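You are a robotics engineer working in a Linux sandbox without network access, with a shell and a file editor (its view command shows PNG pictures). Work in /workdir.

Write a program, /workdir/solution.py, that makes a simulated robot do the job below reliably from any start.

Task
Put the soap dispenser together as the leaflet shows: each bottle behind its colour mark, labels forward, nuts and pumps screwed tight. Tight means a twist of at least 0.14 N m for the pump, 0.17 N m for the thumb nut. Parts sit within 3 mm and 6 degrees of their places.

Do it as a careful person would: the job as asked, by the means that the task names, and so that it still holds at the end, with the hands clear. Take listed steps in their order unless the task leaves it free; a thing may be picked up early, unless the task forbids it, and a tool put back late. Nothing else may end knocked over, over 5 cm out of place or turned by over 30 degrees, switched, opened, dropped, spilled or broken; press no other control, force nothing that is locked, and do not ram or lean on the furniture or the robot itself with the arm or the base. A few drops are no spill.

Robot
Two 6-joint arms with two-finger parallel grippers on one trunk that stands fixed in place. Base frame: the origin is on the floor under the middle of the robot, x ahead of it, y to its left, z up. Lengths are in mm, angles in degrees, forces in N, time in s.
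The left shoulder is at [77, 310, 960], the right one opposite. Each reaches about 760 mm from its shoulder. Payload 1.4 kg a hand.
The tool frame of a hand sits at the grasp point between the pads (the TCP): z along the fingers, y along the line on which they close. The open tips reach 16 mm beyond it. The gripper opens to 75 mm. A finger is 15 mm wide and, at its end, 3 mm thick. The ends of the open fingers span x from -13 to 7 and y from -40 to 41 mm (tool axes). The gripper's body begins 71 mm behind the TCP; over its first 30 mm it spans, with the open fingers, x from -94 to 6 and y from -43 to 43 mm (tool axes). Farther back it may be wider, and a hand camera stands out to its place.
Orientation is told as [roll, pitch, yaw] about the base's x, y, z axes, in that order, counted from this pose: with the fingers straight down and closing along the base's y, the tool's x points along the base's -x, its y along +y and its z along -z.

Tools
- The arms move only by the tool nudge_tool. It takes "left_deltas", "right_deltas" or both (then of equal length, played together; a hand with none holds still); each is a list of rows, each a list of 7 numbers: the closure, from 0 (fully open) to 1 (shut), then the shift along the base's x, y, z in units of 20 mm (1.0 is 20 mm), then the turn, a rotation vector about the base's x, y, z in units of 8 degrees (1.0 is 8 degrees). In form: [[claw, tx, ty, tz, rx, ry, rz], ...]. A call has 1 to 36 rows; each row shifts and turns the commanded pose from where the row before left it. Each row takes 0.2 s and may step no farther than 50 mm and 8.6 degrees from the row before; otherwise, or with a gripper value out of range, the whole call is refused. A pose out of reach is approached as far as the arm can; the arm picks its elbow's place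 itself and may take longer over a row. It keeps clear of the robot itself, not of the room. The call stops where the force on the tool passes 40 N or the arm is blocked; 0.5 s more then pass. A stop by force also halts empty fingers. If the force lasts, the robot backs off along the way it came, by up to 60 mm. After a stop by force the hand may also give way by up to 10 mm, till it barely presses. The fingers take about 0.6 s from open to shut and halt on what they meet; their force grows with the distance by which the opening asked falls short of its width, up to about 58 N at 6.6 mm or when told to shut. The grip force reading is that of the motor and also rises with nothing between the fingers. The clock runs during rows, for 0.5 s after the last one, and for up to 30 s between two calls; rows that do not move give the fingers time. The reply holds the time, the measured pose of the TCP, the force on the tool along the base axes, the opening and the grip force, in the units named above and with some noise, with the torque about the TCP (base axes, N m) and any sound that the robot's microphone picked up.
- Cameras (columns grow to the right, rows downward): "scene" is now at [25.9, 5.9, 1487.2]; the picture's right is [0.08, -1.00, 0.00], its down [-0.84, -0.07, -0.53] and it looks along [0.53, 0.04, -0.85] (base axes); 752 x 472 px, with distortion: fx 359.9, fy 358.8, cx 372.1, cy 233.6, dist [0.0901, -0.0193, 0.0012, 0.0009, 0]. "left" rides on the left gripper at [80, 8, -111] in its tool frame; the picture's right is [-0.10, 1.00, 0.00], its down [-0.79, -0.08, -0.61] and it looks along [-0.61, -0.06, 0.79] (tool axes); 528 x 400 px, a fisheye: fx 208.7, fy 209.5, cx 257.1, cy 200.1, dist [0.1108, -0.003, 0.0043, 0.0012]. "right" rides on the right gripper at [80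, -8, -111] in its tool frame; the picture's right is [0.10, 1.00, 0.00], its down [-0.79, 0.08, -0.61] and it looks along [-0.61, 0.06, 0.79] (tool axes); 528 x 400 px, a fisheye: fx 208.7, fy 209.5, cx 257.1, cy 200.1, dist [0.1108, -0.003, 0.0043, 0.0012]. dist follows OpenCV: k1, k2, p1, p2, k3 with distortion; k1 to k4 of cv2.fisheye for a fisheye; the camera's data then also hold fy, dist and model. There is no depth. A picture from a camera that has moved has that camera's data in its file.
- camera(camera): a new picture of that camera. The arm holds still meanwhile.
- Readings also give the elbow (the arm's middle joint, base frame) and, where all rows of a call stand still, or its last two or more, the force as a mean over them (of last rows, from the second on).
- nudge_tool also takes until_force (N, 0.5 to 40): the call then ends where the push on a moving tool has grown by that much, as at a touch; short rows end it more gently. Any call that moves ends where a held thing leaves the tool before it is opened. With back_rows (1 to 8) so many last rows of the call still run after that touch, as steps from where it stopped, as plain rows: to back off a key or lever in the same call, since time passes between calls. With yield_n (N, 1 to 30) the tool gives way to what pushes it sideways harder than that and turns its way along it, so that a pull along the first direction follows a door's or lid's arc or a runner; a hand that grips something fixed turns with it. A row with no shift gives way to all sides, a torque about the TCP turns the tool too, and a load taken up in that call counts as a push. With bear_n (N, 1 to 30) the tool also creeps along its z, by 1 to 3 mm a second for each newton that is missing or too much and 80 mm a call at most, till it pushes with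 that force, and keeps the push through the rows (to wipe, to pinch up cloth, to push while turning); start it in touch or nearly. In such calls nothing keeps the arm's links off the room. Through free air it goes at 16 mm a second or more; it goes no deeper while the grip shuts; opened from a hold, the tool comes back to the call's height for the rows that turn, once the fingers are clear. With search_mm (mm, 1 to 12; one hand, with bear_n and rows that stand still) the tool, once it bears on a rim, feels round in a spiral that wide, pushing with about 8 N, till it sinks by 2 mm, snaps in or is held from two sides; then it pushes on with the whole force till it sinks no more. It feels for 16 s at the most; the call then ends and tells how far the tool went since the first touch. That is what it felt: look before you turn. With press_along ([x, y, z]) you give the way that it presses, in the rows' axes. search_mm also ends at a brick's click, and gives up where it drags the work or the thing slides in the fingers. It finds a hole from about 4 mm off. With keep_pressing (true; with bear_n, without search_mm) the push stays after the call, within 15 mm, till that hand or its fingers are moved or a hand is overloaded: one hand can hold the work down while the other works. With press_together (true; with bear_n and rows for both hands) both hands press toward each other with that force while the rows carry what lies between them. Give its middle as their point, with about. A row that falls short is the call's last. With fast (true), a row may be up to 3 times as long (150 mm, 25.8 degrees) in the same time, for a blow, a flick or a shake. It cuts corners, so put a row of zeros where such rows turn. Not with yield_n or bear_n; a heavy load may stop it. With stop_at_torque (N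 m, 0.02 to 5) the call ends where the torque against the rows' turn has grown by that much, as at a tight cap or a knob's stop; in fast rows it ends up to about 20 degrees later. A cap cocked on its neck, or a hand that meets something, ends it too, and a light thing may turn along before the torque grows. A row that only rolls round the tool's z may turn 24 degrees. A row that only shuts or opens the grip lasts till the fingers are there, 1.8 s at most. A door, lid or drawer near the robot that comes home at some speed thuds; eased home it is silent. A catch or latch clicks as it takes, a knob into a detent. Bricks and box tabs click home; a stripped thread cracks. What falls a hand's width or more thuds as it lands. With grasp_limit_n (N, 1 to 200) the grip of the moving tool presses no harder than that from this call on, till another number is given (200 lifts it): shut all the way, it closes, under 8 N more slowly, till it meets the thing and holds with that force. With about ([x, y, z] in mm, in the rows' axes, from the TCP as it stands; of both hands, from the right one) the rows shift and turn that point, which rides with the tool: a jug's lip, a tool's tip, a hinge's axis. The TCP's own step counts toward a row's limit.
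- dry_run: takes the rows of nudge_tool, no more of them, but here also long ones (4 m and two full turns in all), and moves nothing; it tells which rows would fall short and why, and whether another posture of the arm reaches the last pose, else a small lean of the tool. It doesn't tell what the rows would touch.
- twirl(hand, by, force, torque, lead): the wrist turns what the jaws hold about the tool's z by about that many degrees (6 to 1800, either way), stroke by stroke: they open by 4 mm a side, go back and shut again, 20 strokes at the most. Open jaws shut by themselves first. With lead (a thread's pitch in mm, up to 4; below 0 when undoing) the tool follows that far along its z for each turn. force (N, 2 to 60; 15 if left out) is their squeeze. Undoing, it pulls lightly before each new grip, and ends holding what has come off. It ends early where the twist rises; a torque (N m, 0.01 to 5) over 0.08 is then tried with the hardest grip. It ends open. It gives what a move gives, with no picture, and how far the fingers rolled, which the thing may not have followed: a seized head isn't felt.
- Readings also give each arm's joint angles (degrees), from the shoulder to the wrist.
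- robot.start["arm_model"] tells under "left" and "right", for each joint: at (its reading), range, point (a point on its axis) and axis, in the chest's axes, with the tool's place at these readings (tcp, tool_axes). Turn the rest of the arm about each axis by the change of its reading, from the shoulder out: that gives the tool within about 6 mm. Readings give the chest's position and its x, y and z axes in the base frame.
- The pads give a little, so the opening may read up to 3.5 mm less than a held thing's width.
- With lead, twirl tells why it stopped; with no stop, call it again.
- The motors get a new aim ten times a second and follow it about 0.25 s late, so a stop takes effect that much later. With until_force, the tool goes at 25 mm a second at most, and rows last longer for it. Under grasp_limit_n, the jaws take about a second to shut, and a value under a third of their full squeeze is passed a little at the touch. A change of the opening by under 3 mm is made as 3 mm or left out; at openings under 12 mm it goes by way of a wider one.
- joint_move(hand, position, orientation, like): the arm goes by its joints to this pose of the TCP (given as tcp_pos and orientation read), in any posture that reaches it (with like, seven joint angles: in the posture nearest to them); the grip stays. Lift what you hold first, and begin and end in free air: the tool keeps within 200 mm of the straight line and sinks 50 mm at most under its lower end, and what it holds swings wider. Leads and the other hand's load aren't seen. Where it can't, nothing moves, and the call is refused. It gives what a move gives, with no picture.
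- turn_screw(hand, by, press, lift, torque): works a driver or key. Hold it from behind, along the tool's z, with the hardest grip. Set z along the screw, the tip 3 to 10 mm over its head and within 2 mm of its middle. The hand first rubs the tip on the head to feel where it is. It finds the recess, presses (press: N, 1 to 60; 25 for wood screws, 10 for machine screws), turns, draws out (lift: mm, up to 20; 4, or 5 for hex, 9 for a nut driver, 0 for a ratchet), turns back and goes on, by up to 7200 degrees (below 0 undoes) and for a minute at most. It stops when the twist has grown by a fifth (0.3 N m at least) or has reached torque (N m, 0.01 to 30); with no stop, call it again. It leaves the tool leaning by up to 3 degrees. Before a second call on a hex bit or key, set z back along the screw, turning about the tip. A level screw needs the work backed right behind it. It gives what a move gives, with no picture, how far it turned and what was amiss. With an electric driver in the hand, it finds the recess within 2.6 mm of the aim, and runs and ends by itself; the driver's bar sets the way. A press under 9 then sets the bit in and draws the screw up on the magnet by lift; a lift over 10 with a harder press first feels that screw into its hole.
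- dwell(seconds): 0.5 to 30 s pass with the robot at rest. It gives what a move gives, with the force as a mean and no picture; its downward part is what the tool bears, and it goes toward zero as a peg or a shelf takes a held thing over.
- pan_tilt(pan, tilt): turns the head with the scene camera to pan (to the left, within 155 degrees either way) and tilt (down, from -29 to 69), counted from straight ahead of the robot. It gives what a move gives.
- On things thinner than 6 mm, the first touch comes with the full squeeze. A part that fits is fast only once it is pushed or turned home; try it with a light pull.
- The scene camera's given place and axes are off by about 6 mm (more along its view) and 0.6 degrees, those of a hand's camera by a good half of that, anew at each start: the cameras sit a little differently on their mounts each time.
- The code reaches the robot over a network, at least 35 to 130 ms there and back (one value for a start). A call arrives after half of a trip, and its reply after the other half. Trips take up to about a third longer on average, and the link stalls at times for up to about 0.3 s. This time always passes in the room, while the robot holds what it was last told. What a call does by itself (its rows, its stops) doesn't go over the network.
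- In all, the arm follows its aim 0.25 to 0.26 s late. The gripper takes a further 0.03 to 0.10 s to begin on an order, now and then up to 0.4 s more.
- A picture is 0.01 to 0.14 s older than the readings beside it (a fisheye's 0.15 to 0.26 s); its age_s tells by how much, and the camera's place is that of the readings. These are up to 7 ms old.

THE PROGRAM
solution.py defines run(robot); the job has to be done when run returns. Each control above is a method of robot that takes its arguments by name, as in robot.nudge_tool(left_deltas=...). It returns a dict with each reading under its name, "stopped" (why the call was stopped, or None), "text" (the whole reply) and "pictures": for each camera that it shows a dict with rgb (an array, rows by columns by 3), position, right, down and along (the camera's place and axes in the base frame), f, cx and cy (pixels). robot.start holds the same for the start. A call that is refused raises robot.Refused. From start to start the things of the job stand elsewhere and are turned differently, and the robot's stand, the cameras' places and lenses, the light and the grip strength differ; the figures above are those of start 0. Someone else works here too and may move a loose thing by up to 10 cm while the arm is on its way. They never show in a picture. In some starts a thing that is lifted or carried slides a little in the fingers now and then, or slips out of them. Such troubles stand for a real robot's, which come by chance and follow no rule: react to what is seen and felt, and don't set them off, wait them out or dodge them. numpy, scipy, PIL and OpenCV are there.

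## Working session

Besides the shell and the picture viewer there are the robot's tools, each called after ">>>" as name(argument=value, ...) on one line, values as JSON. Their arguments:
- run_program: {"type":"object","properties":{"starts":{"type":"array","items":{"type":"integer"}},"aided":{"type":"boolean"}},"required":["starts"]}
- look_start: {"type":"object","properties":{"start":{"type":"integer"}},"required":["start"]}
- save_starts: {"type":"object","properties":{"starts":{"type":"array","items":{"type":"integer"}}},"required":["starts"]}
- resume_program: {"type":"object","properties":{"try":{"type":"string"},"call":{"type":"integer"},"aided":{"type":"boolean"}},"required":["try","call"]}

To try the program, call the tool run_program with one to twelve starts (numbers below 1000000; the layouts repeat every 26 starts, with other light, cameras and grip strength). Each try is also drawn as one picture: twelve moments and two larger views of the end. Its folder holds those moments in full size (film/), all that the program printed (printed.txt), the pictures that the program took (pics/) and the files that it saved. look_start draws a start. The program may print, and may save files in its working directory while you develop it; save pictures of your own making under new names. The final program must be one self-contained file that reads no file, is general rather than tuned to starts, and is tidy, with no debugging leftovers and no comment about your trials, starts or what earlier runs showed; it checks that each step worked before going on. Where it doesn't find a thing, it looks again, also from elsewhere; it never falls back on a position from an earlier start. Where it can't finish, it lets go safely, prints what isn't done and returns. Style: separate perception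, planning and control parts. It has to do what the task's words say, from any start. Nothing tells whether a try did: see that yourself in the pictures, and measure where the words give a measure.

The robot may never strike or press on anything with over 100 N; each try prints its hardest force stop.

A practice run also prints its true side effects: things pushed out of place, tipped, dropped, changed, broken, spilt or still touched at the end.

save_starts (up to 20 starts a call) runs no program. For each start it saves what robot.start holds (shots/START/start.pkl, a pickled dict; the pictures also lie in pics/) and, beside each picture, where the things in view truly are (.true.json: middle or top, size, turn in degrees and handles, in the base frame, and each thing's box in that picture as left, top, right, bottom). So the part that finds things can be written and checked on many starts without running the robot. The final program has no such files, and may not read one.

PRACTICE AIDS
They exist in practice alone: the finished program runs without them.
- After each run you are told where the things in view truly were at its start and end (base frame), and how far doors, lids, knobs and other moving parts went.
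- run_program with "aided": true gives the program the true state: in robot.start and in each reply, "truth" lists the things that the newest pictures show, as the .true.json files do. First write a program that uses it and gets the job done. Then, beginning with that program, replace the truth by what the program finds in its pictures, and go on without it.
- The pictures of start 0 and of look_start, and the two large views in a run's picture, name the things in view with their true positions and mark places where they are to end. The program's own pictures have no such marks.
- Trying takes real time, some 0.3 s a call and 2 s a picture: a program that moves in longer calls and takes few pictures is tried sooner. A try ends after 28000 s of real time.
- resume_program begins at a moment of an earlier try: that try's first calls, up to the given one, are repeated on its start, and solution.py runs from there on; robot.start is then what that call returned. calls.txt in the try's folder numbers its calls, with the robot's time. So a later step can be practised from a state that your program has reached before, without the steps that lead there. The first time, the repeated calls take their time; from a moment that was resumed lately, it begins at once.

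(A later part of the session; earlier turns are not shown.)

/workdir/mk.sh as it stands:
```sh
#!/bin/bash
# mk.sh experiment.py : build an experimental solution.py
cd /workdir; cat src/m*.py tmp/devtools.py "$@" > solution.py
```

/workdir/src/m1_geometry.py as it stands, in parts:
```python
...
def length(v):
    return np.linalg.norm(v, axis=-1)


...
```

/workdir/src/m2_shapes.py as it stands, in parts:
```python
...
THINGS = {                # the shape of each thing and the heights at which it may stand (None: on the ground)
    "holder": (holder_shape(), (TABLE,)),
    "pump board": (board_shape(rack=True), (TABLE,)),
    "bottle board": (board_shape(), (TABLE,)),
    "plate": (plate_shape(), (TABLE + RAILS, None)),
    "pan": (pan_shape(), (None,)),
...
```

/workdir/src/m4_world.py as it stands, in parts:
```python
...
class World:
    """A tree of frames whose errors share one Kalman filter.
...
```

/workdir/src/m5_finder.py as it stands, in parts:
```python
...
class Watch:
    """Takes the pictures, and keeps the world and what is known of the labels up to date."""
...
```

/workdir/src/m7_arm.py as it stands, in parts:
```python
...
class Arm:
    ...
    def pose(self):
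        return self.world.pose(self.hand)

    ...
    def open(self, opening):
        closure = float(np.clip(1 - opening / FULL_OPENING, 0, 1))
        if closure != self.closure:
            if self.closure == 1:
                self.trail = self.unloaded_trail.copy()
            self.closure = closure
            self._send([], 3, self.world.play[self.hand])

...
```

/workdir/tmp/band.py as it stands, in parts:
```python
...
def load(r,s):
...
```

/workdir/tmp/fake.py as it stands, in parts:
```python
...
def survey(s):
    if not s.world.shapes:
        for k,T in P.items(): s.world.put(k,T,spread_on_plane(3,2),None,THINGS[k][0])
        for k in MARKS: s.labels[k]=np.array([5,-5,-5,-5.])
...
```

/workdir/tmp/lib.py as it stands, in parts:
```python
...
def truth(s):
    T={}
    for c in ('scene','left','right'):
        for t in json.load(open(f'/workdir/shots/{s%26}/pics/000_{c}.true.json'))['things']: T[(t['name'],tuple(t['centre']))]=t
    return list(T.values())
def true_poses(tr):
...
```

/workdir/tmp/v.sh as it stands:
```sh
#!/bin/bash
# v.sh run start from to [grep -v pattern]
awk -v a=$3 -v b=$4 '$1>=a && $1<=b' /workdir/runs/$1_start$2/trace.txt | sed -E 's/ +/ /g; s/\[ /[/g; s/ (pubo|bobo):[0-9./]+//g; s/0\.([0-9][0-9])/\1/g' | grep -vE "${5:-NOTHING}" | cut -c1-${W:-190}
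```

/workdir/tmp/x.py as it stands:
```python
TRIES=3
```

```bash
cd /workdir; cat > tmp/surv.py <<'E'
exec(open('/workdir/tmp/lib.py').read())
from PIL import Image
def pic(f): return {**json.load(open(f[:-4]+'.json')),'rgb':np.asarray(Image.open(f).convert('RGB'))}
class R:
    def __init__(s,n,p): s.start=pickle.load(open(f'/workdir/shots/{n%26}/start.pkl','rb'));s.p=p or s.start['pictures']['scene']
    def camera(s,camera): return {'pictures':{'scene':s.p}}
def go(n,p):
    r=R(n,p);W=World(r.start);w=Watch(r,W);w.survey();T=true_poses(truth(n));out=[]
    E={k:W.pose(k) for k in W.shapes}
    for k in THINGS:
        ts=[P for q,P in T.items() if q==k or q.split()[0]==k.split()[-1] and q[-1].isdigit()]
        if k not in E: out.append('-'+k);continue
        d=min([length(E[k][:2,3]-P[:2,3]) for P in ts] or [999])
        if d>32: out.append('%s %.0f'%(k,d))
    print(n,out,flush=True)
for a in sys.argv[1:]:
    n=int(a)
    fs=sorted(f for f in glob.glob(f'/workdir/runs/0[2-9][2-9]_start{n}/pics/*_scene.png') if '000_' not in f) if n>25 else [None]
    go(n,pic(fs[0]) if fs[0] else None)
E
(OMP_NUM_THREADS=1 timeout 570 python3 tmp/surv.py 26 27 28 29 30 31 32 33 34 35 36 37 38 39 > tmp/s1.txt &  OMP_NUM_THREADS=1 timeout 570 python3 tmp/surv.py 4 8 14 15 16 17 18 19 20 21 22 23 24 25 > tmp/s2.txt; wait); cat tmp/s1.txt tmp/s2.txt
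```

```text
26 []
27 []
28 []
29 []
30 []
31 []
32 []
33 []
34 []
35 []
36 []
37 []
38 []
39 []
4 ['bottle board 819', 'pan 235', 'white bottle 570']
8 ['pan 268', '-orange bottle', '-green bottle']
14 ['pump board 571', 'bottle board 586', 'second pump 467', '-third pump']
15 []
16 []
17 ['white bottle 536']
18 []
19 ['-second pump', '-third pump']
20 []
21 ['-bottle board', 'pan 33']
22 []
23 ['-bottle board', 'pan 67', '-orange bottle']
24 []
25 ['-second pump', '-third pump', '-orange bottle']
```

```bash
cd /workdir; ./mk.sh tmp/x.py; OMP_NUM_THREADS=1 timeout 500 python3 tmp/fake.py 14 15 | cut -c1-400
```

```text
The dispenser is put together.
14 sim 1605 pics 151 cpu 10 room 2.8 hoho:l0[0,0] grbo:l0[0,0] whbo:l16[0,0] orbo:l16[0,0] plpl:l15[0,0] finu:r0[0,0] (l0 240) senu:l40[-2,-2] (l0 240) fipu:r30[0,0 COST] (l10 230) sepu:r25[0,0 COST] (l10 230) thpu:r25[0,0 COST] (l10 230) papa:l10[0,-11]
The dispenser is put together.
15 sim 1634 pics 151 cpu 10 room 2.4 hoho:l0[0,0] grbo:l0[0,0] whbo:l0[0,0] orbo:l0[0,0] plpl:l0[0,0] finu:l20[0,0] (l0 240) senu:r10[0,0] (l0 245) fipu:r30[0,0 COST] (l10 230) sepu:r25[0,0 COST] (l10 230) thpu:r20[0,0 COST] (l10 230) papa:l0[0,-11]
```

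>>> run_program(starts=[40,41,42,43,44,45,46,47,48,49,50,51], aided=true)

```text
start 40: the program ran to its end; ended at 575 s after 184 calls; force stops 0; side effects: none; picture: runs/027_start40/film.png
truly, at the start (base frame, mm): dispenser holder middle [433.0, 111.0, 798.0], turned 10.0 degrees; shampoo refill bottle middle [552.0, 378.0, 806.0], turned -63.0 degrees; conditioner refill bottle middle [523.0, 492.0, 806.0], turned -90.0 degrees; body wash refill bottle middle [451.0, 392.0, 806.0], turned -105.0 degrees; lock plate middle [414.0, -83.0, 763.0], turned 5.0 degrees; drip pan middle [353.0, 438.0, 757.0], turned -90.0 degrees; pump middle [558.0, -66.0, 813.0], turned -85.0 degrees; pump middle [564.0, -136.0, 813.0], turned -85.0 degrees; pump middle [570.0, -205.0, 813.0], turned -85.0 degrees; thumb nut middle [394.0, -208.0, 756.0], turned 85.0 degrees; thumb nut middle [439.0, -191.0, 756.0], turned -85.0 degrees; pump board middle [455.0, -145.0, 780.0], turned -85.0 degrees; bottle board middle [463.0, 437.0, 744.0], turned -90.0 degrees
truly, at the end (base frame, mm): dispenser holder middle [366.0, 99.0, 798.0], turned 94.0 degrees; shampoo refill bottle middle [349.0, 42.0, 809.0], turned 94.0 degrees; conditioner refill bottle middle [344.0, 98.0, 809.0], turned 94.0 degrees; body wash refill bottle middle [340.0, 154.0, 809.0], turned 94.0 degrees; lock plate middle [344.0, 97.0, 845.0], turned 94.0 degrees; drip pan middle [353.0, 438.0, 757.0], turned -90.0 degrees; pump middle [558.0, -66.0, 813.0], turned -85.0 degrees; pump middle [564.0, -136.0, 813.0], turned -85.0 degrees; pump middle [570.0, -205.0, 813.0], turned -85.0 degrees; thumb nut middle [394.0, -208.0, 756.0], turned 85.0 degrees; thumb nut middle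 [439.0, -191.0, 756.0], turned -85.0 degrees; note block middle [308.0, 635.0, 780.0], turned -86.0 degrees; steel cup middle [308.0, 730.0, 777.0], turned -90.0 degrees; green caddy middle [485.0, 680.0, 772.0], turned -90.0 degrees; bottle board middle [463.0, 437.0, 744.0], turned -90.0 degrees
Could not put the lock plate on: the right arm was stopped: stopped in row 8 (right hand): the held thing left the tool; the commanded pose is now the measured one.
Could not put the lock plate on: the plate is nowhere to be seen.
Could not put the lock plate on: the plate is nowhere to be seen.
Not done: put the lock plate on; screw the first nut on; screw the second nut on; screw the first pump on; screw the second pump on; screw the third pump on; put the drip pan in; check the dispenser

start 41: the program ran to its end; ended at 399 s after 149 calls; force stops 0; side effects: none; picture: runs/027_start41/film.png
truly, at the start (base frame, mm): dispenser holder middle [358.0, 189.0, 798.0], turned 169.0 degrees; shampoo refill bottle middle [486.0, 369.0, 806.0], turned -98.0 degrees; conditioner refill bottle middle [455.0, 445.0, 806.0], turned 163.0 degrees; body wash refill bottle middle [388.0, 366.0, 806.0], turned -68.0 degrees; lock plate middle [369.0, -68.0, 763.0], turned 3.0 degrees; drip pan middle [343.0, 526.0, 757.0], turned -167.0 degrees; pump middle [514.0, -56.0, 813.0], turned -87.0 degrees; pump middle [517.0, -126.0, 813.0], turned -87.0 degrees; pump middle [520.0, -196.0, 813.0], turned -87.0 degrees; thumb nut middle [332.0, -177.0, 756.0], turned -41.0 degrees; thumb nut middle [390.0, -177.0, 756.0], turned -87.0 degrees; bottle board middle [390.0, 438.0, 744.0], turned -98.0 degrees; pump board middle [408.0, -131.0, 780.0],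 turned -87.0 degrees
truly, at the end (base frame, mm): dispenser holder middle [357.0, 141.0, 798.0], turned 171.0 degrees; shampoo refill bottle middle [408.0, 387.0, 773.0], turned -101.0 degrees; conditioner refill bottle middle [354.0, 120.0, 809.0], turned 171.0 degrees; body wash refill bottle middle [298.0, 128.0, 809.0], turned 170.0 degrees; lock plate middle [369.0, -68.0, 763.0], turned 3.0 degrees; drip pan middle [343.0, 526.0, 757.0], turned -167.0 degrees; pump middle [514.0, -56.0, 813.0], turned -87.0 degrees; pump middle [517.0, -126.0, 813.0], turned -87.0 degrees; pump middle [520.0, -196.0, 813.0], turned -87.0 degrees; thumb nut middle [332.0, -177.0, 756.0], turned -41.0 degrees; thumb nut middle [390.0, -177.0, 756.0], turned -87.0 degrees; note block middle [258.0, 635.0, 780.0], turned -86.0 degrees; steel cup middle [258.0, 730.0, 777.0], turned -90.0 degrees; bottle board middle [390.0, 438.0, 744.0], turned -98.0 degrees; green caddy middle [435.0, 680.0, 772.0], turned -90.0 degrees
Could not put the orange bottle in: the left arm was stopped: stopped in row 5 (left hand): the held thing left the tool; the commanded pose is now the measured one.
Could not put the orange bottle in: the orange bottle is nowhere to be seen.
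Could not put the orange bottle in: the orange bottle is nowhere to be seen.
Not done: put the orange bottle in; put the lock plate on; screw the first nut on; screw the second nut on; screw the first pump on; screw the second pump on; screw the third pump on; put the drip pan in; check the dispenser

start 42: the program ran to its end; ended at 1807 s after 800 calls; force stops 0; side effects: none; picture: runs/027_start42/film.png
truly, at the start (base frame, mm): dispenser holder middle [365.0, 136.0, 798.0], turned 19.0 degrees; shampoo refill bottle middle [476.0, 377.0, 806.0], turned -93.0 degrees; conditioner refill bottle middle [437.0, 489.0, 806.0], turned -93.0 degrees; body wash refill bottle middle [371.0, 382.0, 806.0], turned -93.0 degrees; lock plate middle [374.0, -68.0, 763.0], turned 1.0 degrees; drip pan middle [318.0, 534.0, 757.0], turned 171.0 degrees; pump middle [519.0, -60.0, 813.0], turned -89.0 degrees; pump middle [521.0, -130.0, 813.0], turned -89.0 degrees; pump middle [522.0, -200.0, 813.0], turned -89.0 degrees; thumb nut middle [312.0, -180.0, 756.0], turned -89.0 degrees; thumb nut middle [428.0, -158.0, 756.0], turned 57.0 degrees; note block middle [258.0, 635.0, 780.0], turned -86.0 degrees; pump board middle [411.0, -132.0, 780.0], turned -89.0 degrees; bottle board middle [374.0, 437.0, 744.0], turned -93.0 degrees; steel cup middle [258.0, 730.0, 777.0], turned -90.0 degrees; green caddy middle [435.0, 680.0, 772.0], turned -90.0 degrees
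truly, at the end (base frame, mm): dispenser holder middle [327.0, 98.0, 798.0], turned 7.0 degrees; shampoo refill bottle middle [268.0, 113.0, 809.0], turned 5.0 degrees; conditioner refill bottle middle [324.0, 120.0, 809.0], turned 5.0 degrees; body wash refill bottle middle [380.0, 127.0, 809.0], turned 5.0 degrees; lock plate middle [323.0, 119.0, 845.0], turned 7.0 degrees; drip pan middle [330.0, 65.0, 760.0], turned -173.0 degrees; pump middle [265.0, 109.0, 842.0], turned -38.0 degrees; pump middle [320.0, 116.0, 842.0], turned -48.0 degrees; pump middle [379.0, 121.0, 842.0], turned -6.0 degrees; thumb nut middle [217.0, 107.0, 854.0], turned -54.0 degrees; thumb nut middle [431.0, 133.0, 854.0], turned 37.0 degrees; note block middle [258.0, 635.0, 780.0], turned -86.0 degrees; steel cup middle [258.0, 730.0, 777.0], turned -90.0 degrees; bottle board middle [374.0, 437.0, 744.0], turned -93.0 degrees; green caddy middle [435.0, 680.0, 772.0], turned -90.0 degrees
Could not screw the first nut on: the first nut is not where it was.
Could not screw the second pump on: the fingers did not close on the second pump.
Could not screw the third pump on: the fingers did not close on the third pump.
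The dispenser is put together.

start 43: the program ran to its end; ended at 394 s after 167 calls; force stops 0; side effects: none; picture: runs/027_start43/film.png
truly, at the start (base frame, mm): dispenser holder middle [485.0, 92.0, 798.0], turned -41.0 degrees; shampoo refill bottle middle [526.0, 293.0, 806.0], turned 116.0 degrees; conditioner refill bottle middle [497.0, 414.0, 806.0], turned -95.0 degrees; body wash refill bottle middle [428.0, 310.0, 806.0], turned -95.0 degrees; lock plate middle [420.0, -138.0, 763.0], turned 0.0 degrees; drip pan middle [344.0, 386.0, 757.0], turned 73.0 degrees; pump middle [566.0, -133.0, 813.0], turned -90.0 degrees; pump middle [566.0, -203.0, 813.0], turned -90.0 degrees; pump middle [566.0, -273.0, 813.0], turned -90.0 degrees; thumb nut middle [349.0, -255.0, 756.0], turned 32.0 degrees; thumb nut middle [421.0, -238.0, 756.0], turned -42.0 degrees; note block middle [308.0, 585.0, 780.0], turned -86.0 degrees; bottle board middle [433.0, 364.0, 744.0], turned -95.0 degrees; steel cup middle [308.0, 680.0, 777.0], turned -90.0 degrees; green caddy middle [485.0, 630.0, 772.0], turned -90.0 degrees; pump board middle [456.0, -203.0, 780.0], turned -90.0 degrees
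truly, at the end (base frame, mm): dispenser holder middle [368.0, 85.0, 798.0], turned -64.0 degrees; shampoo refill bottle middle [363.0, 145.0, 809.0], turned -65.0 degrees; conditioner refill bottle middle [388.0, 95.0, 809.0], turned -65.0 degrees; body wash refill bottle middle [413.0, 45.0, 809.0], turned -64.0 degrees; lock plate middle [400.0, -93.0, 756.0], turned 16.0 degrees; drip pan middle [344.0, 386.0, 757.0], turned 73.0 degrees; pump middle [566.0, -133.0, 813.0], turned -90.0 degrees; pump middle [566.0, -203.0, 813.0], turned -90.0 degrees; pump middle [566.0, -273.0, 813.0], turned -90.0 degrees; thumb nut middle [349.0, -255.0, 756.0], turned 32.0 degrees; thumb nut middle [421.0, -238.0, 756.0], turned -42.0 degrees; note block middle [308.0, 585.0, 780.0], turned -86.0 degrees; steel cup middle [308.0, 680.0, 777.0], turned -90.0 degrees; green caddy middle [485.0, 630.0, 772.0], turned -90.0 degrees; bottle board middle [433.0, 364.0, 744.0], turned -95.0 degrees
Could not put the lock plate on: the plate sticks.
Could not put the lock plate on: the plate sticks.
Could not put the lock plate on: the plate sticks.
Not done: put the lock plate on; screw the first nut on; screw the second nut on; screw the first pump on; screw the second pump on; screw the third pump on; put the drip pan in; check the dispenser

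start 44: the program ran to its end; ended at 1722 s after 765 calls; force stops 0; side effects: none; picture: runs/027_start44/film.png
truly, at the start (base frame, mm): dispenser holder middle [471.0, 119.0, 798.0], turned -77.0 degrees; shampoo refill bottle middle [499.0, 357.0, 806.0], turned -82.0 degrees; conditioner refill bottle middle [454.0, 434.0, 806.0], turned 79.0 degrees; body wash refill bottle middle [395.0, 343.0, 806.0], turned -82.0 degrees; lock plate middle [376.0, -109.0, 763.0], turned 1.0 degrees; drip pan middle [291.0, 326.0, 757.0], turned 89.0 degrees; pump middle [521.0, -101.0, 813.0], turned -89.0 degrees; pump middle [523.0, -171.0, 813.0], turned -89.0 degrees; pump middle [525.0, -241.0, 813.0], turned -89.0 degrees; thumb nut middle [372.0, -214.0, 756.0], turned -154.0 degrees; thumb nut middle [435.0, -207.0, 756.0], turned 120.0 degrees; note block middle [258.0, 635.0, 780.0], turned -86.0 degrees; pump board middle [414.0, -173.0, 780.0], turned -89.0 degrees; bottle board middle [388.0, 397.0, 744.0], turned -82.0 degrees; steel cup middle [258.0, 730.0, 777.0], turned -90.0 degrees; green caddy middle [435.0, 680.0, 772.0], turned -90.0 degrees
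truly, at the end (base frame, mm): dispenser holder middle [363.0, 79.0, 798.0], turned -77.0 degrees; shampoo refill bottle middle [371.0, 139.0, 809.0], turned -79.0 degrees; conditioner refill bottle middle [384.0, 84.0, 809.0], turned -79.0 degrees; body wash refill bottle middle [397.0, 30.0, 809.0], turned -79.0 degrees; lock plate middle [384.0, 84.0, 845.0], turned -77.0 degrees; drip pan middle [330.0, 71.0, 760.0], turned -77.0 degrees; pump middle [391.0, 29.0, 842.0], turned -87.0 degrees; pump middle [366.0, 138.0, 842.0], turned -87.0 degrees; pump middle [379.0, 84.0, 842.0], turned -88.0 degrees; thumb nut middle [360.0, 189.0, 854.0], turned -154.0 degrees; thumb nut middle [409.0, -21.0, 854.0], turned 101.0 degrees; note block middle [258.0, 635.0, 780.0], turned -86.0 degrees; steel cup middle [258.0, 730.0, 777.0], turned -90.0 degrees; green caddy middle [435.0, 680.0, 772.0], turned -90.0 degrees; bottle board middle [388.0, 397.0, 744.0], turned -82.0 degrees
The dispenser is put together.

start 45: the program ran to its end; ended at 1858 s after 817 calls; force stops 0; side effects: none; picture: runs/027_start45/film.png
truly, at the start (base frame, mm): dispenser holder middle [370.0, 117.0, 798.0], turned -17.0 degrees; shampoo refill bottle middle [502.0, 428.0, 806.0], turned -85.0 degrees; conditioner refill bottle middle [433.0, 515.0, 806.0], turned -23.0 degrees; body wash refill bottle middle [398.0, 419.0, 806.0], turned -85.0 degrees; lock plate middle [354.0, -56.0, 763.0], turned 0.0 degrees; drip pan middle [306.0, 480.0, 757.0], turned 116.0 degrees; pump middle [500.0, -50.0, 813.0], turned -90.0 degrees; pump middle [500.0, -120.0, 813.0], turned -90.0 degrees; pump middle [501.0, -190.0, 813.0], turned -90.0 degrees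; thumb nut middle [335.0, -162.0, 756.0], turned -72.0 degrees; thumb nut middle [396.0, -157.0, 756.0], turned -24.0 degrees; pump board middle [391.0, -121.0, 780.0], turned -90.0 degrees; bottle board middle [393.0, 474.0, 744.0], turned -85.0 degrees
truly, at the end (base frame, mm): dispenser holder middle [352.0, 107.0, 798.0], turned -9.0 degrees; shampoo refill bottle middle [300.0, 138.0, 809.0], turned -11.0 degrees; conditioner refill bottle middle [355.0, 129.0, 809.0], turned -11.0 degrees; body wash refill bottle middle [410.0, 120.0, 809.0], turned -11.0 degrees; lock plate middle [354.0, 128.0, 845.0], turned -9.0 degrees; drip pan middle [345.0, 74.0, 760.0], turned -9.0 degrees; pump middle [296.0, 134.0, 842.0], turned -51.0 degrees; pump middle [408.0, 115.0, 842.0], turned -23.0 degrees; pump middle [351.0, 125.0, 842.0], turned -44.0 degrees; thumb nut middle [248.0, 146.0, 854.0], turned -65.0 degrees; thumb nut middle [462.0, 112.0, 854.0], turned -15.0 degrees; note block middle [258.0, 685.0, 780.0], turned -86.0 degrees; steel cup middle [258.0, 780.0, 777.0], turned -90.0 degrees; bottle board middle [393.0, 474.0, 744.0], turned -85.0 degrees; green caddy middle [435.0, 730.0, 772.0], turned -90.0 degrees
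The dispenser is put together.

start 46: the program ran to its end; ended at 264 s after 94 calls; force stops 0; side effects: none; picture: runs/027_start46/film.png
truly, at the start (base frame, mm): dispenser holder middle [408.0, 138.0, 798.0], turned 20.0 degrees; shampoo refill bottle middle [552.0, 382.0, 806.0], turned -88.0 degrees; conditioner refill bottle middle [519.0, 504.0, 806.0], turned -124.0 degrees; body wash refill bottle middle [447.0, 378.0, 806.0], turned -88.0 degrees; lock plate middle [416.0, -95.0, 763.0], turned 1.0 degrees; drip pan middle [356.0, 339.0, 757.0], turned 105.0 degrees; pump middle [562.0, -88.0, 813.0], turned -89.0 degrees; pump middle [562.0, -158.0, 813.0], turned -89.0 degrees; pump middle [563.0, -228.0, 813.0], turned -89.0 degrees; thumb nut middle [353.0, -205.0, 756.0], turned -89.0 degrees; thumb nut middle [481.0, -223.0, 756.0], turned 145.0 degrees; note block middle [308.0, 635.0, 780.0], turned -86.0 degrees; bottle board middle [445.0, 433.0, 744.0], turned -88.0 degrees; steel cup middle [308.0, 730.0, 777.0], turned -90.0 degrees; green caddy middle [485.0, 680.0, 772.0], turned -90.0 degrees; pump board middle [453.0, -159.0, 780.0], turned -89.0 degrees
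truly, at the end (base frame, mm): dispenser holder middle [348.0, 86.0, 798.0], turned 85.0 degrees; shampoo refill bottle middle [551.0, 371.0, 806.0], turned -73.0 degrees; conditioner refill bottle middle [503.0, 432.0, 773.0], turned 86.0 degrees; body wash refill bottle middle [331.0, 144.0, 809.0], turned 85.0 degrees; lock plate middle [416.0, -95.0, 763.0], turned 1.0 degrees; drip pan middle [356.0, 339.0, 757.0], turned 105.0 degrees; pump middle [562.0, -88.0, 813.0], turned -89.0 degrees; pump middle [562.0, -158.0, 813.0], turned -89.0 degrees; pump middle [563.0, -228.0, 813.0], turned -89.0 degrees; thumb nut middle [353.0, -205.0, 756.0], turned -89.0 degrees; thumb nut middle [481.0, -223.0, 756.0], turned 145.0 degrees; note block middle [308.0, 635.0, 780.0], turned -86.0 degrees; steel cup middle [308.0, 730.0, 777.0], turned -90.0 degrees; bottle board middle [445.0, 433.0, 744.0], turned -88.0 degrees; green caddy middle [485.0, 680.0, 772.0], turned -90.0 degrees
Could not put the white bottle in: the left arm was stopped: stopped in row 5 (left hand): the held thing left the tool; the commanded pose is now the measured one.
Could not put the white bottle in: the white bottle is not where it was.
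Could not put the white bottle in: the white bottle is not where it was.
Not done: put the white bottle in; put the orange bottle in; put the lock plate on; screw the first nut on; screw the second nut on; screw the first pump on; screw the second pump on; screw the third pump on; put the drip pan in; check the dispenser

start 47: the program ran to its end; ended at 1894 s after 842 calls; force stops 0; side effects: none; picture: runs/027_start47/film.png
truly, at the start (base frame, mm): dispenser holder middle [351.0, 127.0, 798.0], turned -22.0 degrees; shampoo refill bottle middle [435.0, 312.0, 806.0], turned -88.0 degrees; conditioner refill bottle middle [386.0, 420.0, 806.0], turned -88.0 degrees; body wash refill bottle middle [331.0, 308.0, 806.0], turned -88.0 degrees; lock plate middle [322.0, -110.0, 763.0], turned -3.0 degrees; drip pan middle [260.0, 436.0, 757.0], turned 39.0 degrees; pump middle [468.0, -114.0, 813.0], turned -93.0 degrees; pump middle [464.0, -184.0, 813.0], turned -93.0 degrees; pump middle [459.0, -254.0, 813.0], turned -93.0 degrees; thumb nut middle [252.0, -216.0, 756.0], turned -93.0 degrees; thumb nut middle [373.0, -240.0, 756.0], turned -106.0 degrees; bottle board middle [328.0, 363.0, 744.0], turned -88.0 degrees; pump board middle [354.0, -177.0, 780.0], turned -93.0 degrees; leaflet middle [669.0, 104.0, 873.0], turned -89.0 degrees
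truly, at the end (base frame, mm): dispenser holder middle [345.0, 104.0, 798.0], turned -23.0 degrees; shampoo refill bottle middle [302.0, 146.0, 809.0], turned -25.0 degrees; conditioner refill bottle middle [354.0, 124.0, 809.0], turned -25.0 degrees; body wash refill bottle middle [405.0, 102.0, 809.0], turned -25.0 degrees; lock plate middle [353.0, 124.0, 845.0], turned -23.0 degrees; drip pan middle [331.0, 73.0, 760.0], turned -23.0 degrees; pump middle [299.0, 141.0, 842.0], turned -38.0 degrees; pump middle [402.0, 98.0, 842.0], turned -38.0 degrees; pump middle [351.0, 119.0, 842.0], turned -37.0 degrees; thumb nut middle [255.0, 166.0, 854.0], turned -118.0 degrees; thumb nut middle [453.0, 82.0, 854.0], turned -77.0 degrees; note block middle [208.0, 585.0, 780.0], turned -86.0 degrees; steel cup middle [208.0, 680.0, 777.0], turned -90.0 degrees; green caddy middle [385.0, 630.0, 772.0], turned -90.0 degrees; bottle board middle [328.0, 363.0, 744.0], turned -88.0 degrees
The dispenser is put together.

start 48: the program ran to its end; ended at 1791 s after 791 calls; force stops 0; side effects: none; picture: runs/027_start48/film.png
truly, at the start (base frame, mm): dispenser holder middle [403.0, 131.0, 798.0], turned -8.0 degrees; shampoo refill bottle middle [496.0, 323.0, 806.0], turned -93.0 degrees; conditioner refill bottle middle [449.0, 420.0, 806.0], turned -105.0 degrees; body wash refill bottle middle [392.0, 329.0, 806.0], turned -93.0 degrees; lock plate middle [371.0, -146.0, 763.0], turned 3.0 degrees; drip pan middle [299.0, 398.0, 757.0], turned -120.0 degrees; pump middle [516.0, -133.0, 813.0], turned -87.0 degrees; pump middle [520.0, -203.0, 813.0], turned -87.0 degrees; pump middle [524.0, -273.0, 813.0], turned -87.0 degrees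; thumb nut middle [313.0, -260.0, 756.0], turned -87.0 degrees; thumb nut middle [422.0, -267.0, 756.0], turned -179.0 degrees; note block middle [258.0, 585.0, 780.0], turned -86.0 degrees; bottle board middle [395.0, 383.0, 744.0], turned -93.0 degrees; steel cup middle [258.0, 680.0, 777.0], turned -90.0 degrees; green caddy middle [435.0, 630.0, 772.0], turned -90.0 degrees; pump board middle [411.0, -209.0, 780.0], turned -87.0 degrees
truly, at the end (base frame, mm): dispenser holder middle [359.0, 101.0, 798.0], turned -7.0 degrees; shampoo refill bottle middle [306.0, 129.0, 809.0], turned -8.0 degrees; conditioner refill bottle middle [362.0, 123.0, 809.0], turned -8.0 degrees; body wash refill bottle middle [418.0, 116.0, 809.0], turned -8.0 degrees; lock plate middle [362.0, 122.0, 845.0], turned -7.0 degrees; drip pan middle [357.0, 73.0, 763.0], turned 173.0 degrees; pump middle [360.0, 117.0, 842.0], turned -17.0 degrees; pump middle [416.0, 111.0, 842.0], turned -20.0 degrees; pump middle [304.0, 124.0, 842.0], turned -20.0 degrees; thumb nut middle [255.0, 135.0, 854.0], turned -76.0 degrees; thumb nut middle [469.0, 110.0, 854.0], turned -129.0 degrees; note block middle [258.0, 585.0, 780.0], turned -86.0 degrees; steel cup middle [258.0, 680.0, 777.0], turned -90.0 degrees; green caddy middle [435.0, 630.0, 772.0], turned -90.0 degrees; bottle board middle [395.0, 383.0, 744.0], turned -93.0 degrees
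Could not put the drip pan in: it does not lie in its rim.
Could not put the drip pan in: the fingers did not close on the pan.
The dispenser is put together.

start 49: the program ran to its end; ended at 321 s after 58 calls; force stops 0; side effects: none; picture: runs/027_start49/film.png
truly, at the start (base frame, mm): dispenser holder middle [394.0, 179.0, 798.0], turned 165.0 degrees; shampoo refill bottle middle [481.0, 392.0, 806.0], turned -71.0 degrees; conditioner refill bottle middle [437.0, 493.0, 806.0], turned 166.0 degrees; body wash refill bottle middle [384.0, 410.0, 806.0], turned -92.0 degrees; lock plate middle [352.0, -46.0, 763.0], turned 4.0 degrees; drip pan middle [292.0, 527.0, 757.0], turned 117.0 degrees; pump middle [497.0, -30.0, 813.0], turned -86.0 degrees; pump middle [502.0, -100.0, 813.0], turned -86.0 degrees; pump middle [507.0, -170.0, 813.0], turned -86.0 degrees; thumb nut middle [315.0, -163.0, 756.0], turned -154.0 degrees; thumb nut middle [428.0, -141.0, 756.0], turned 177.0 degrees; note block middle [258.0, 685.0, 780.0], turned -86.0 degrees; bottle board middle [387.0, 465.0, 744.0], turned -92.0 degrees; steel cup middle [258.0, 780.0, 777.0], turned -90.0 degrees; green caddy middle [435.0, 730.0, 772.0], turned -90.0 degrees; pump board middle [393.0, -108.0, 780.0], turned -86.0 degrees
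truly, at the end (base frame, mm): dispenser holder middle [394.0, 179.0, 798.0], turned 165.0 degrees; shampoo refill bottle middle [481.0, 392.0, 806.0], turned -71.0 degrees; conditioner refill bottle middle [437.0, 493.0, 806.0], turned 166.0 degrees; body wash refill bottle middle [384.0, 410.0, 806.0], turned -92.0 degrees; lock plate middle [352.0, -46.0, 763.0], turned 4.0 degrees; drip pan middle [292.0, 527.0, 757.0], turned 117.0 degrees; pump middle [497.0, -30.0, 813.0], turned -86.0 degrees; pump middle [502.0, -100.0, 813.0], turned -86.0 degrees; pump middle [507.0, -170.0, 813.0], turned -86.0 degrees; thumb nut middle [315.0, -163.0, 756.0], turned -154.0 degrees; thumb nut middle [428.0, -141.0, 756.0], turned 177.0 degrees; note block middle [258.0, 685.0, 780.0], turned -86.0 degrees; bottle board middle [387.0, 465.0, 744.0], turned -92.0 degrees; green caddy middle [435.0, 730.0, 772.0], turned -90.0 degrees
Could not find the parts: the holder is nowhere to be seen.
Could not find the parts: the holder is nowhere to be seen.
Could not find the parts: the holder is nowhere to be seen.
Not done: find the parts; stand the holder within reach; put the green bottle in; put the white bottle in; put the orange bottle in; put the lock plate on; screw the first nut on; screw the second nut on; screw the first pump on; screw the second pump on; screw the third pump on; put the drip pan in; check the dispenser

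start 50: the program ran to its end; ended at 269 s after 102 calls; force stops 0; side effects: none; picture: runs/027_start50/film.png
truly, at the start (base frame, mm): dispenser holder middle [495.0, 57.0, 798.0], turned 98.0 degrees; shampoo refill bottle middle [602.0, 280.0, 806.0], turned -93.0 degrees; conditioner refill bottle middle [562.0, 351.0, 806.0], turned -116.0 degrees; body wash refill bottle middle [497.0, 285.0, 806.0], turned -93.0 degrees; lock plate middle [471.0, -169.0, 763.0], turned -1.0 degrees; drip pan middle [423.0, 377.0, 757.0], turned 89.0 degrees; pump middle [617.0, -167.0, 813.0], turned -91.0 degrees; pump middle [615.0, -237.0, 813.0], turned -91.0 degrees; pump middle [614.0, -307.0, 813.0], turned -91.0 degrees; thumb nut middle [405.0, -277.0, 756.0], turned -91.0 degrees; thumb nut middle [470.0, -289.0, 756.0], turned 155.0 degrees; note block middle [358.0, 585.0, 780.0], turned -86.0 degrees; pump board middle [506.0, -235.0, 780.0], turned -91.0 degrees; bottle board middle [500.0, 340.0, 744.0], turned -93.0 degrees; steel cup middle [358.0, 680.0, 777.0], turned -90.0 degrees; green caddy middle [535.0, 630.0, 772.0], turned -90.0 degrees
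truly, at the end (base frame, mm): dispenser holder middle [415.0, 71.0, 798.0], turned 98.0 degrees; shampoo refill bottle middle [603.0, 277.0, 806.0], turned -96.0 degrees; conditioner refill bottle middle [677.0, 345.0, 770.0], turned -72.0 degrees; body wash refill bottle middle [384.0, 123.0, 809.0], turned 98.0 degrees; lock plate middle [471.0, -169.0, 763.0], turned -1.0 degrees; drip pan middle [423.0, 377.0, 757.0], turned 89.0 degrees; pump middle [617.0, -167.0, 813.0], turned -91.0 degrees; pump middle [615.0, -237.0, 813.0], turned -91.0 degrees; pump middle [614.0, -307.0, 813.0], turned -91.0 degrees; thumb nut middle [405.0, -277.0, 756.0], turned -91.0 degrees; thumb nut middle [470.0, -289.0, 756.0], turned 155.0 degrees; note block middle [358.0, 585.0, 780.0], turned -86.0 degrees; steel cup middle [358.0, 680.0, 777.0], turned -90.0 degrees; green caddy middle [535.0, 630.0, 772.0], turned -90.0 degrees; bottle board middle [500.0, 340.0, 744.0], turned -93.0 degrees
Could not put the green bottle in: the left arm was stopped: stopped in row 1 (left hand): the held thing left the tool; the commanded pose is now the measured one.
Could not put the white bottle in: the left arm was stopped: stopped in row 6 (left hand): the held thing left the tool; the commanded pose is now the measured one.
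Could not put the white bottle in: the white bottle is not where it was.
Could not put the white bottle in: the white bottle is not where it was.
Not done: put the white bottle in; put the orange bottle in; put the lock plate on; screw the first nut on; screw the second nut on; screw the first pump on; screw the second pump on; screw the third pump on; put the drip pan in; check the dispenser

start 51: the program ran to its end; ended at 442 s after 159 calls; force stops 0; side effects: none; picture: runs/027_start51/film.png
truly, at the start (base frame, mm): dispenser holder middle [392.0, 163.0, 798.0], turned 29.0 degrees; shampoo refill bottle middle [492.0, 377.0, 806.0], turned -97.0 degrees; conditioner refill bottle middle [464.0, 470.0, 806.0], turned 176.0 degrees; body wash refill bottle middle [384.0, 408.0, 806.0], turned 63.0 degrees; lock plate middle [375.0, -58.0, 763.0], turned -3.0 degrees; drip pan middle [294.0, 516.0, 757.0], turned -83.0 degrees; pump middle [521.0, -61.0, 813.0], turned -93.0 degrees; pump middle [517.0, -131.0, 813.0], turned -93.0 degrees; pump middle [514.0, -201.0, 813.0], turned -93.0 degrees; thumb nut middle [306.0, -165.0, 756.0], turned -93.0 degrees; thumb nut middle [386.0, -169.0, 756.0], turned -93.0 degrees; pump board middle [408.0, -125.0, 780.0], turned -93.0 degrees; bottle board middle [394.0, 444.0, 744.0], turned -97.0 degrees; note block middle [258.0, 685.0, 780.0], turned -86.0 degrees; steel cup middle [258.0, 780.0, 777.0], turned -90.0 degrees; green caddy middle [435.0, 730.0, 772.0], turned -90.0 degrees
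truly, at the end (base frame, mm): dispenser holder middle [336.0, 88.0, 798.0], turned 6.0 degrees; shampoo refill bottle middle [358.0, 294.0, 764.0], turned -127.0 degrees; conditioner refill bottle middle [334.0, 109.0, 809.0], turned 7.0 degrees; body wash refill bottle middle [390.0, 115.0, 809.0], turned 6.0 degrees; lock plate middle [375.0, -58.0, 763.0], turned -3.0 degrees; drip pan middle [294.0, 516.0, 757.0], turned -83.0 degrees; pump middle [521.0, -61.0, 813.0], turned -93.0 degrees; pump middle [517.0, -131.0, 813.0], turned -93.0 degrees; pump middle [514.0, -201.0, 813.0], turned -93.0 degrees; thumb nut middle [306.0, -165.0, 756.0], turned -93.0 degrees; thumb nut middle [386.0, -169.0, 756.0], turned -93.0 degrees; note block middle [258.0, 685.0, 780.0], turned -86.0 degrees; bottle board middle [394.0, 444.0, 744.0], turned -97.0 degrees; green caddy middle [435.0, 730.0, 772.0], turned -90.0 degrees
Could not put the orange bottle in: the left arm was stopped: stopped in row 29 (left hand): the held thing left the tool; the commanded pose is now the measured one.
Could not put the orange bottle in: the orange bottle is nowhere to be seen.
Could not put the orange bottle in: the orange bottle is nowhere to be seen.
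Not done: put the orange bottle in; put the lock plate on; screw the first nut on; screw the second nut on; screw the first pump on; screw the second pump on; screw the third pump on; put the drip pan in; check the dispenser
```

```bash
cd /workdir; for s in 41 46 50 51 40; do echo "--- $s"; grep -n "STOP\|SOUND" runs/027_start$s/trace.txt | cut -c1-170; done; cat tmp/slides.py | head -30
```

```text
--- 41
150:  94   238 STOP nudge_tool stopped in row 5 (left hand): the held thing left the tool; the commanded pose is now the measured one
--- 46
116:  72   197 STOP nudge_tool stopped in row 5 (left hand): the held thing left the tool; the commanded pose is now the measured one
--- 50
70:  40   120 STOP nudge_tool stopped in row 1 (left hand): the held thing left the tool; the commanded pose is now the measured one
136:  84   214 STOP nudge_tool stopped in row 6 (left hand): the held thing left the tool; the commanded pose is now the measured one
--- 51
157: 100   257 STOP nudge_tool stopped in row 29 (left hand): the held thing left the tool; the commanded pose is now the measured one
158: 100   257 SOUND ['heard: thud']
--- 40
196: 128   330 STOP nudge_tool stopped in row 8 (right hand): the held thing left the tool; the commanded pose is now the measured one
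import re,sys,glob,numpy as np
for f in sorted(sum([glob.glob(f'/workdir/runs/{r}_start*/trace.txt') for r in sys.argv[1:]],[])):
    last=None
    for l in open(f):
        if ' take ' in l: last=None
        if 'STOP' in l or 'SOUND' in l: print(f.split('/')[3],l.strip()[:150])
        m=re.search(r'^ *(\d+) +\d+ +(.*) on (left|right) T\((.*?)\) err\((.*?)\) grip \[(.*?)\]',l)
        if m:
            g=np.array(m[6].split(),float);e=np.array(m[5].split()[:3],float)
            if last is not None and np.linalg.norm(g[:3]-last[:3])>2.2 and not ('nut' in m[2] and np.linalg.norm(e)>5): print(f.split('/')[3],m[1],m[2],(g-last)[:3].round(1),'T',m[4],'err',m[5])
            last=g
```

```bash
cd /workdir; for s in 41 46 50 51; do echo "--- $s"; grep -B9 "STOP" runs/027_start$s/trace.txt | grep -v " see \|settle" | cut -c1-170; done
```

```text
--- 41
  87   226       orange bottle on None T(-91.7 -245.4 66 y91 t0) err(1.5 -0.7 0.0 y0 l0)  [-3.6  0.   0.   8. ]
  87   226 line_up left left 1.8 orange bottle
  89   229       orange bottle on None T(-91.7 -245.4 66 y91 t0) err(1.5 -0.9 0.0 y0 l0)  [-7.6  0.   0.   8. ]
  90   231   slide miss [ 0.1 -0.6  1.5] [ 0.  -0.3 -0.3] F [ 0.2 -0.6  1.1]
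  90   231 shut_on left orange bottle 30
  91   234   opening 21.4
  91   234 lift left orange bottle
  94   238 STOP nudge_tool stopped in row 5 (left hand): the held thing left the tool; the commanded pose is now the measured one
--- 46
  65   185       white bottle on None T(431.3 -133.9 66 y151 t0) err(-1.4 0.4 0.0 y-1 l0)  [ 0.   0.   4.9 -8. ]
  66   187   slide miss [ 1.7 -1.2  1.7] [ 0.3 -0.2 -0.1] F [ 0.6 -0.5  2.1]
  66   187 shut_on left white bottle 30
  67   189   opening 21.3
  67   189 lift left white bottle
  71   194       white bottle on left T(426.6 -126.3 95 y151 t2) err(-1.1 -0.0 0.5 y-0 l2) grip [  28.     0.7  105.7   -1.  -163.9    0.8] [ 0.   0.   4.9 -8. ]
  71   194 bring left white bottle
  71   194 travel left
  72   197 STOP nudge_tool stopped in row 5 (left hand): the held thing left the tool; the commanded pose is now the measured one
--- 50
  33   109       green bottle on None T(200.5 -111.0 66 y169 t0) err(-0.3 -1.3 0.0 y-1 l0)  [-8.  0.  0.  8.]
  33   109 line_up left left 1.8 green bottle
  35   112       green bottle on None T(200.5 -111.0 66 y169 t0) err(-0.3 -1.2 0.0 y-1 l0)  [-8.  0.  0.  8.]
  36   115   slide miss [ 0.8 -1.4  2.2] [ 0.3 -0.1 -0. ] F [ 0.9 -0.1  1.3]
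  36   115 shut_on left green bottle 30
  37   117   opening 20.8
  37   117 lift left green bottle
  40   120 STOP nudge_tool stopped in row 1 (left hand): the held thing left the tool; the commanded pose is now the measured one
--
  77   201       white bottle on None T(256.8 -184.5 66 y146 t0) err(-0.1 -1.2 0.0 y0 l0)  [ 0.  0.  8. -8.]
  78   204   slide miss [ 0.7 -1.9 -0.4] [ 0.1 -0.1 -0.2] F [2.  0.5 1.5]
  78   204 shut_on left white bottle 30
  79   206   opening 21.4
  79   206 lift left white bottle
  83   210       white bottle on left T(256.7 -178.5 97 y146 t1) err(0.3 -1.6 -0.9 y-0 l1) grip [  28.7   -0.   106.7    0.6 -164.    -0.2] [ 0.  0.  8. -8.]
  83   210 bring left white bottle
  83   210 travel left
  84   214 STOP nudge_tool stopped in row 6 (left hand): the held thing left the tool; the commanded pose is now the measured one
--- 51
  93   239       orange bottle on None T(185.4 271.1 66 y-103 t0) err(-0.2 0.0 0.0 y-0 l0)  [-8.  0.  0.  8.]
  94   241   slide miss [ 1.1 -2.8  2.1] [-0.2 -0.2 -0.3] F [-0.2  0.2  1.8]
  94   241 shut_on left orange bottle 30
  95   243   opening 21.2
  95   243 lift left orange bottle
  99   248       orange bottle on left T(175.1 269.2 93 y-104 t2) err(0.5 -0.6 -0.3 y0 l2) grip [  -2.3   -0.   111.6 -155.9   89.6   -0.3] [-8.  0.  0.  8.]
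  99   248 bring left orange bottle
  99   248 travel left
 100   257 STOP nudge_tool stopped in row 29 (left hand): the held thing left the tool; the commanded pose is now the measured one
```

```bash
cd /workdir; cat tmp/lg.py | head -20; python3 tmp/lg.py 027 41 90 97 | cut -c1-220; python3 tmp/lg.py 027 50 37 43 | cut -c1-220;  W=170 tmp/v.sh 027 40 118 140 "settle| see " | head -40
```

```text
import pickle,sys,numpy as np
r,s,a,b=sys.argv[1],sys.argv[2],int(sys.argv[3]),int(sys.argv[4]);keys=sys.argv[5:]
for n,k,kw,o in pickle.load(open(f'/workdir/runs/{r}_start{s}/log.pkl','rb')):
    if a<=n<=b:
        h='left' if 'left_deltas' in kw else 'right' if 'right_deltas' in kw else None
        if h: print(n,h[0],len(kw[h+'_deltas']),'cl %.2f'%kw[h+'_deltas'][-1][0],o['time_s'],o[h+'_tcp_pos'],'w',o[h+'_gripper_width'],'g',o[h+'_grasp_force'],'F',o[h+'_force'],'Tz',o[h+'_wrist_torque'][2],*[(t['centre'],t['yaw'],t['tilt']) for t in o.get('truth') or [] if any(x in t['name'] for x in keys)])
90 l 9 cl 0.47 231.3 [484.5, 368.1, 860.1] w 40.3 g 0.0 F [0.2, -0.6, 1.1] Tz 0.02
91 l 3 cl 1.00 233.5 [484.0, 368.0, 858.5] w 21.4 g 29.6 F [-2.2, 0.2, 3.0] Tz -0.01
92 l 4 cl 1.00 234.9 [484.0, 368.1, 859.6] w 21.4 g 29.6 F [-3.0, -1.2, -1.4] Tz 0.01
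93 l 5 cl 1.00 236.4 [481.6, 368.0, 875.5] w 21.4 g 29.6 F [-0.3, 0.1, -3.8] Tz 0.01
94 l 5 cl 1.00 238.0 [481.4, 369.5, 892.4] w 11.3 g 0.1 F [0.0, 0.4, -1.0] Tz 0.01
95 l 4 cl 1.00 239.3 [481.7, 369.7, 891.5] w 0.0 g 6.0 F [2.1, 1.0, -0.3] Tz 0.02
96 l 3 cl 0.79 240.7 [481.6, 370.0, 891.5] w 16.1 g 0.2 F [2.0, 0.6, 0.7] Tz -0.01
97 l 9 cl 0.79 243.1 [481.9, 369.3, 940.0] w 16.1 g 0.0 F [-6.8, -0.3, -2.3] Tz -0.03
37 l 3 cl 1.00 116.8 [497.5, 283.9, 860.7] w 20.8 g 26.5 F [2.3, -0.1, 4.5] Tz -0.03
38 l 4 cl 1.00 118.1 [497.0, 283.5, 861.0] w 20.8 g 27.4 F [-4.9, -0.2, -1.4] Tz -0.03
39 l 5 cl 1.00 119.7 [494.9, 284.3, 881.1] w 21.4 g 0.0 F [-0.3, -0.4, -1.3] Tz 0.03
40 l 4 cl 1.00 120.2 [495.7, 284.6, 884.3] w 6.1 g 0.0 F [-2.2, -0.2, -0.8] Tz 0.02
41 l 4 cl 1.00 121.6 [495.9, 284.8, 883.3] w 0.3 g 0.1 F [-1.0, 0.1, -1.1] Tz 0.03
42 l 3 cl 0.78 123.0 [496.2, 284.7, 883.3] w 16.3 g 0.1 F [2.3, 0.6, 0.6] Tz -0.01
43 l 9 cl 0.78 125.4 [495.3, 283.9, 935.4] w 16.3 g 0.1 F [-6.5, -0.1, -1.7] Tz 0.05
 118 307 slide miss [1.1 -0.8 0.7] [0.1 0. -0.1] F [-0.3 0.1 1.6]
 118 307 shut_on right plate 40
 119 309 opening 41.7
 119 309 lift right plate
 123 314 plate on right T(-190.3 -26.8 56 y-89 t2) err(1.1 -0.1 -0.5 y-0 l2) grip [0.6 -0.2 13.4 -0.2 -165. -0. ] 
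 123 314 bring right plate
 123 314 travel right
 125 321 plate on right T(-1.7 18.2 141 y0 t1) err(-1.2 1.5 3.1 y-0 l1) grip [1.9 -0.2 16.7 -0.2 -164.8 0.2] 
 125 321 feed right plate
 125 321 line_up right plate 1.2 plate holder
 128 330 STOP nudge_tool stopped in row 8 (right hand): the held thing left the tool; the commanded pose is now the measured one
 128 330 clear
 134 345 search plate False 
 136 351 search plate False 
 138 358 search plate False 
 140 364 search plate False 
 140 364 travel left
```

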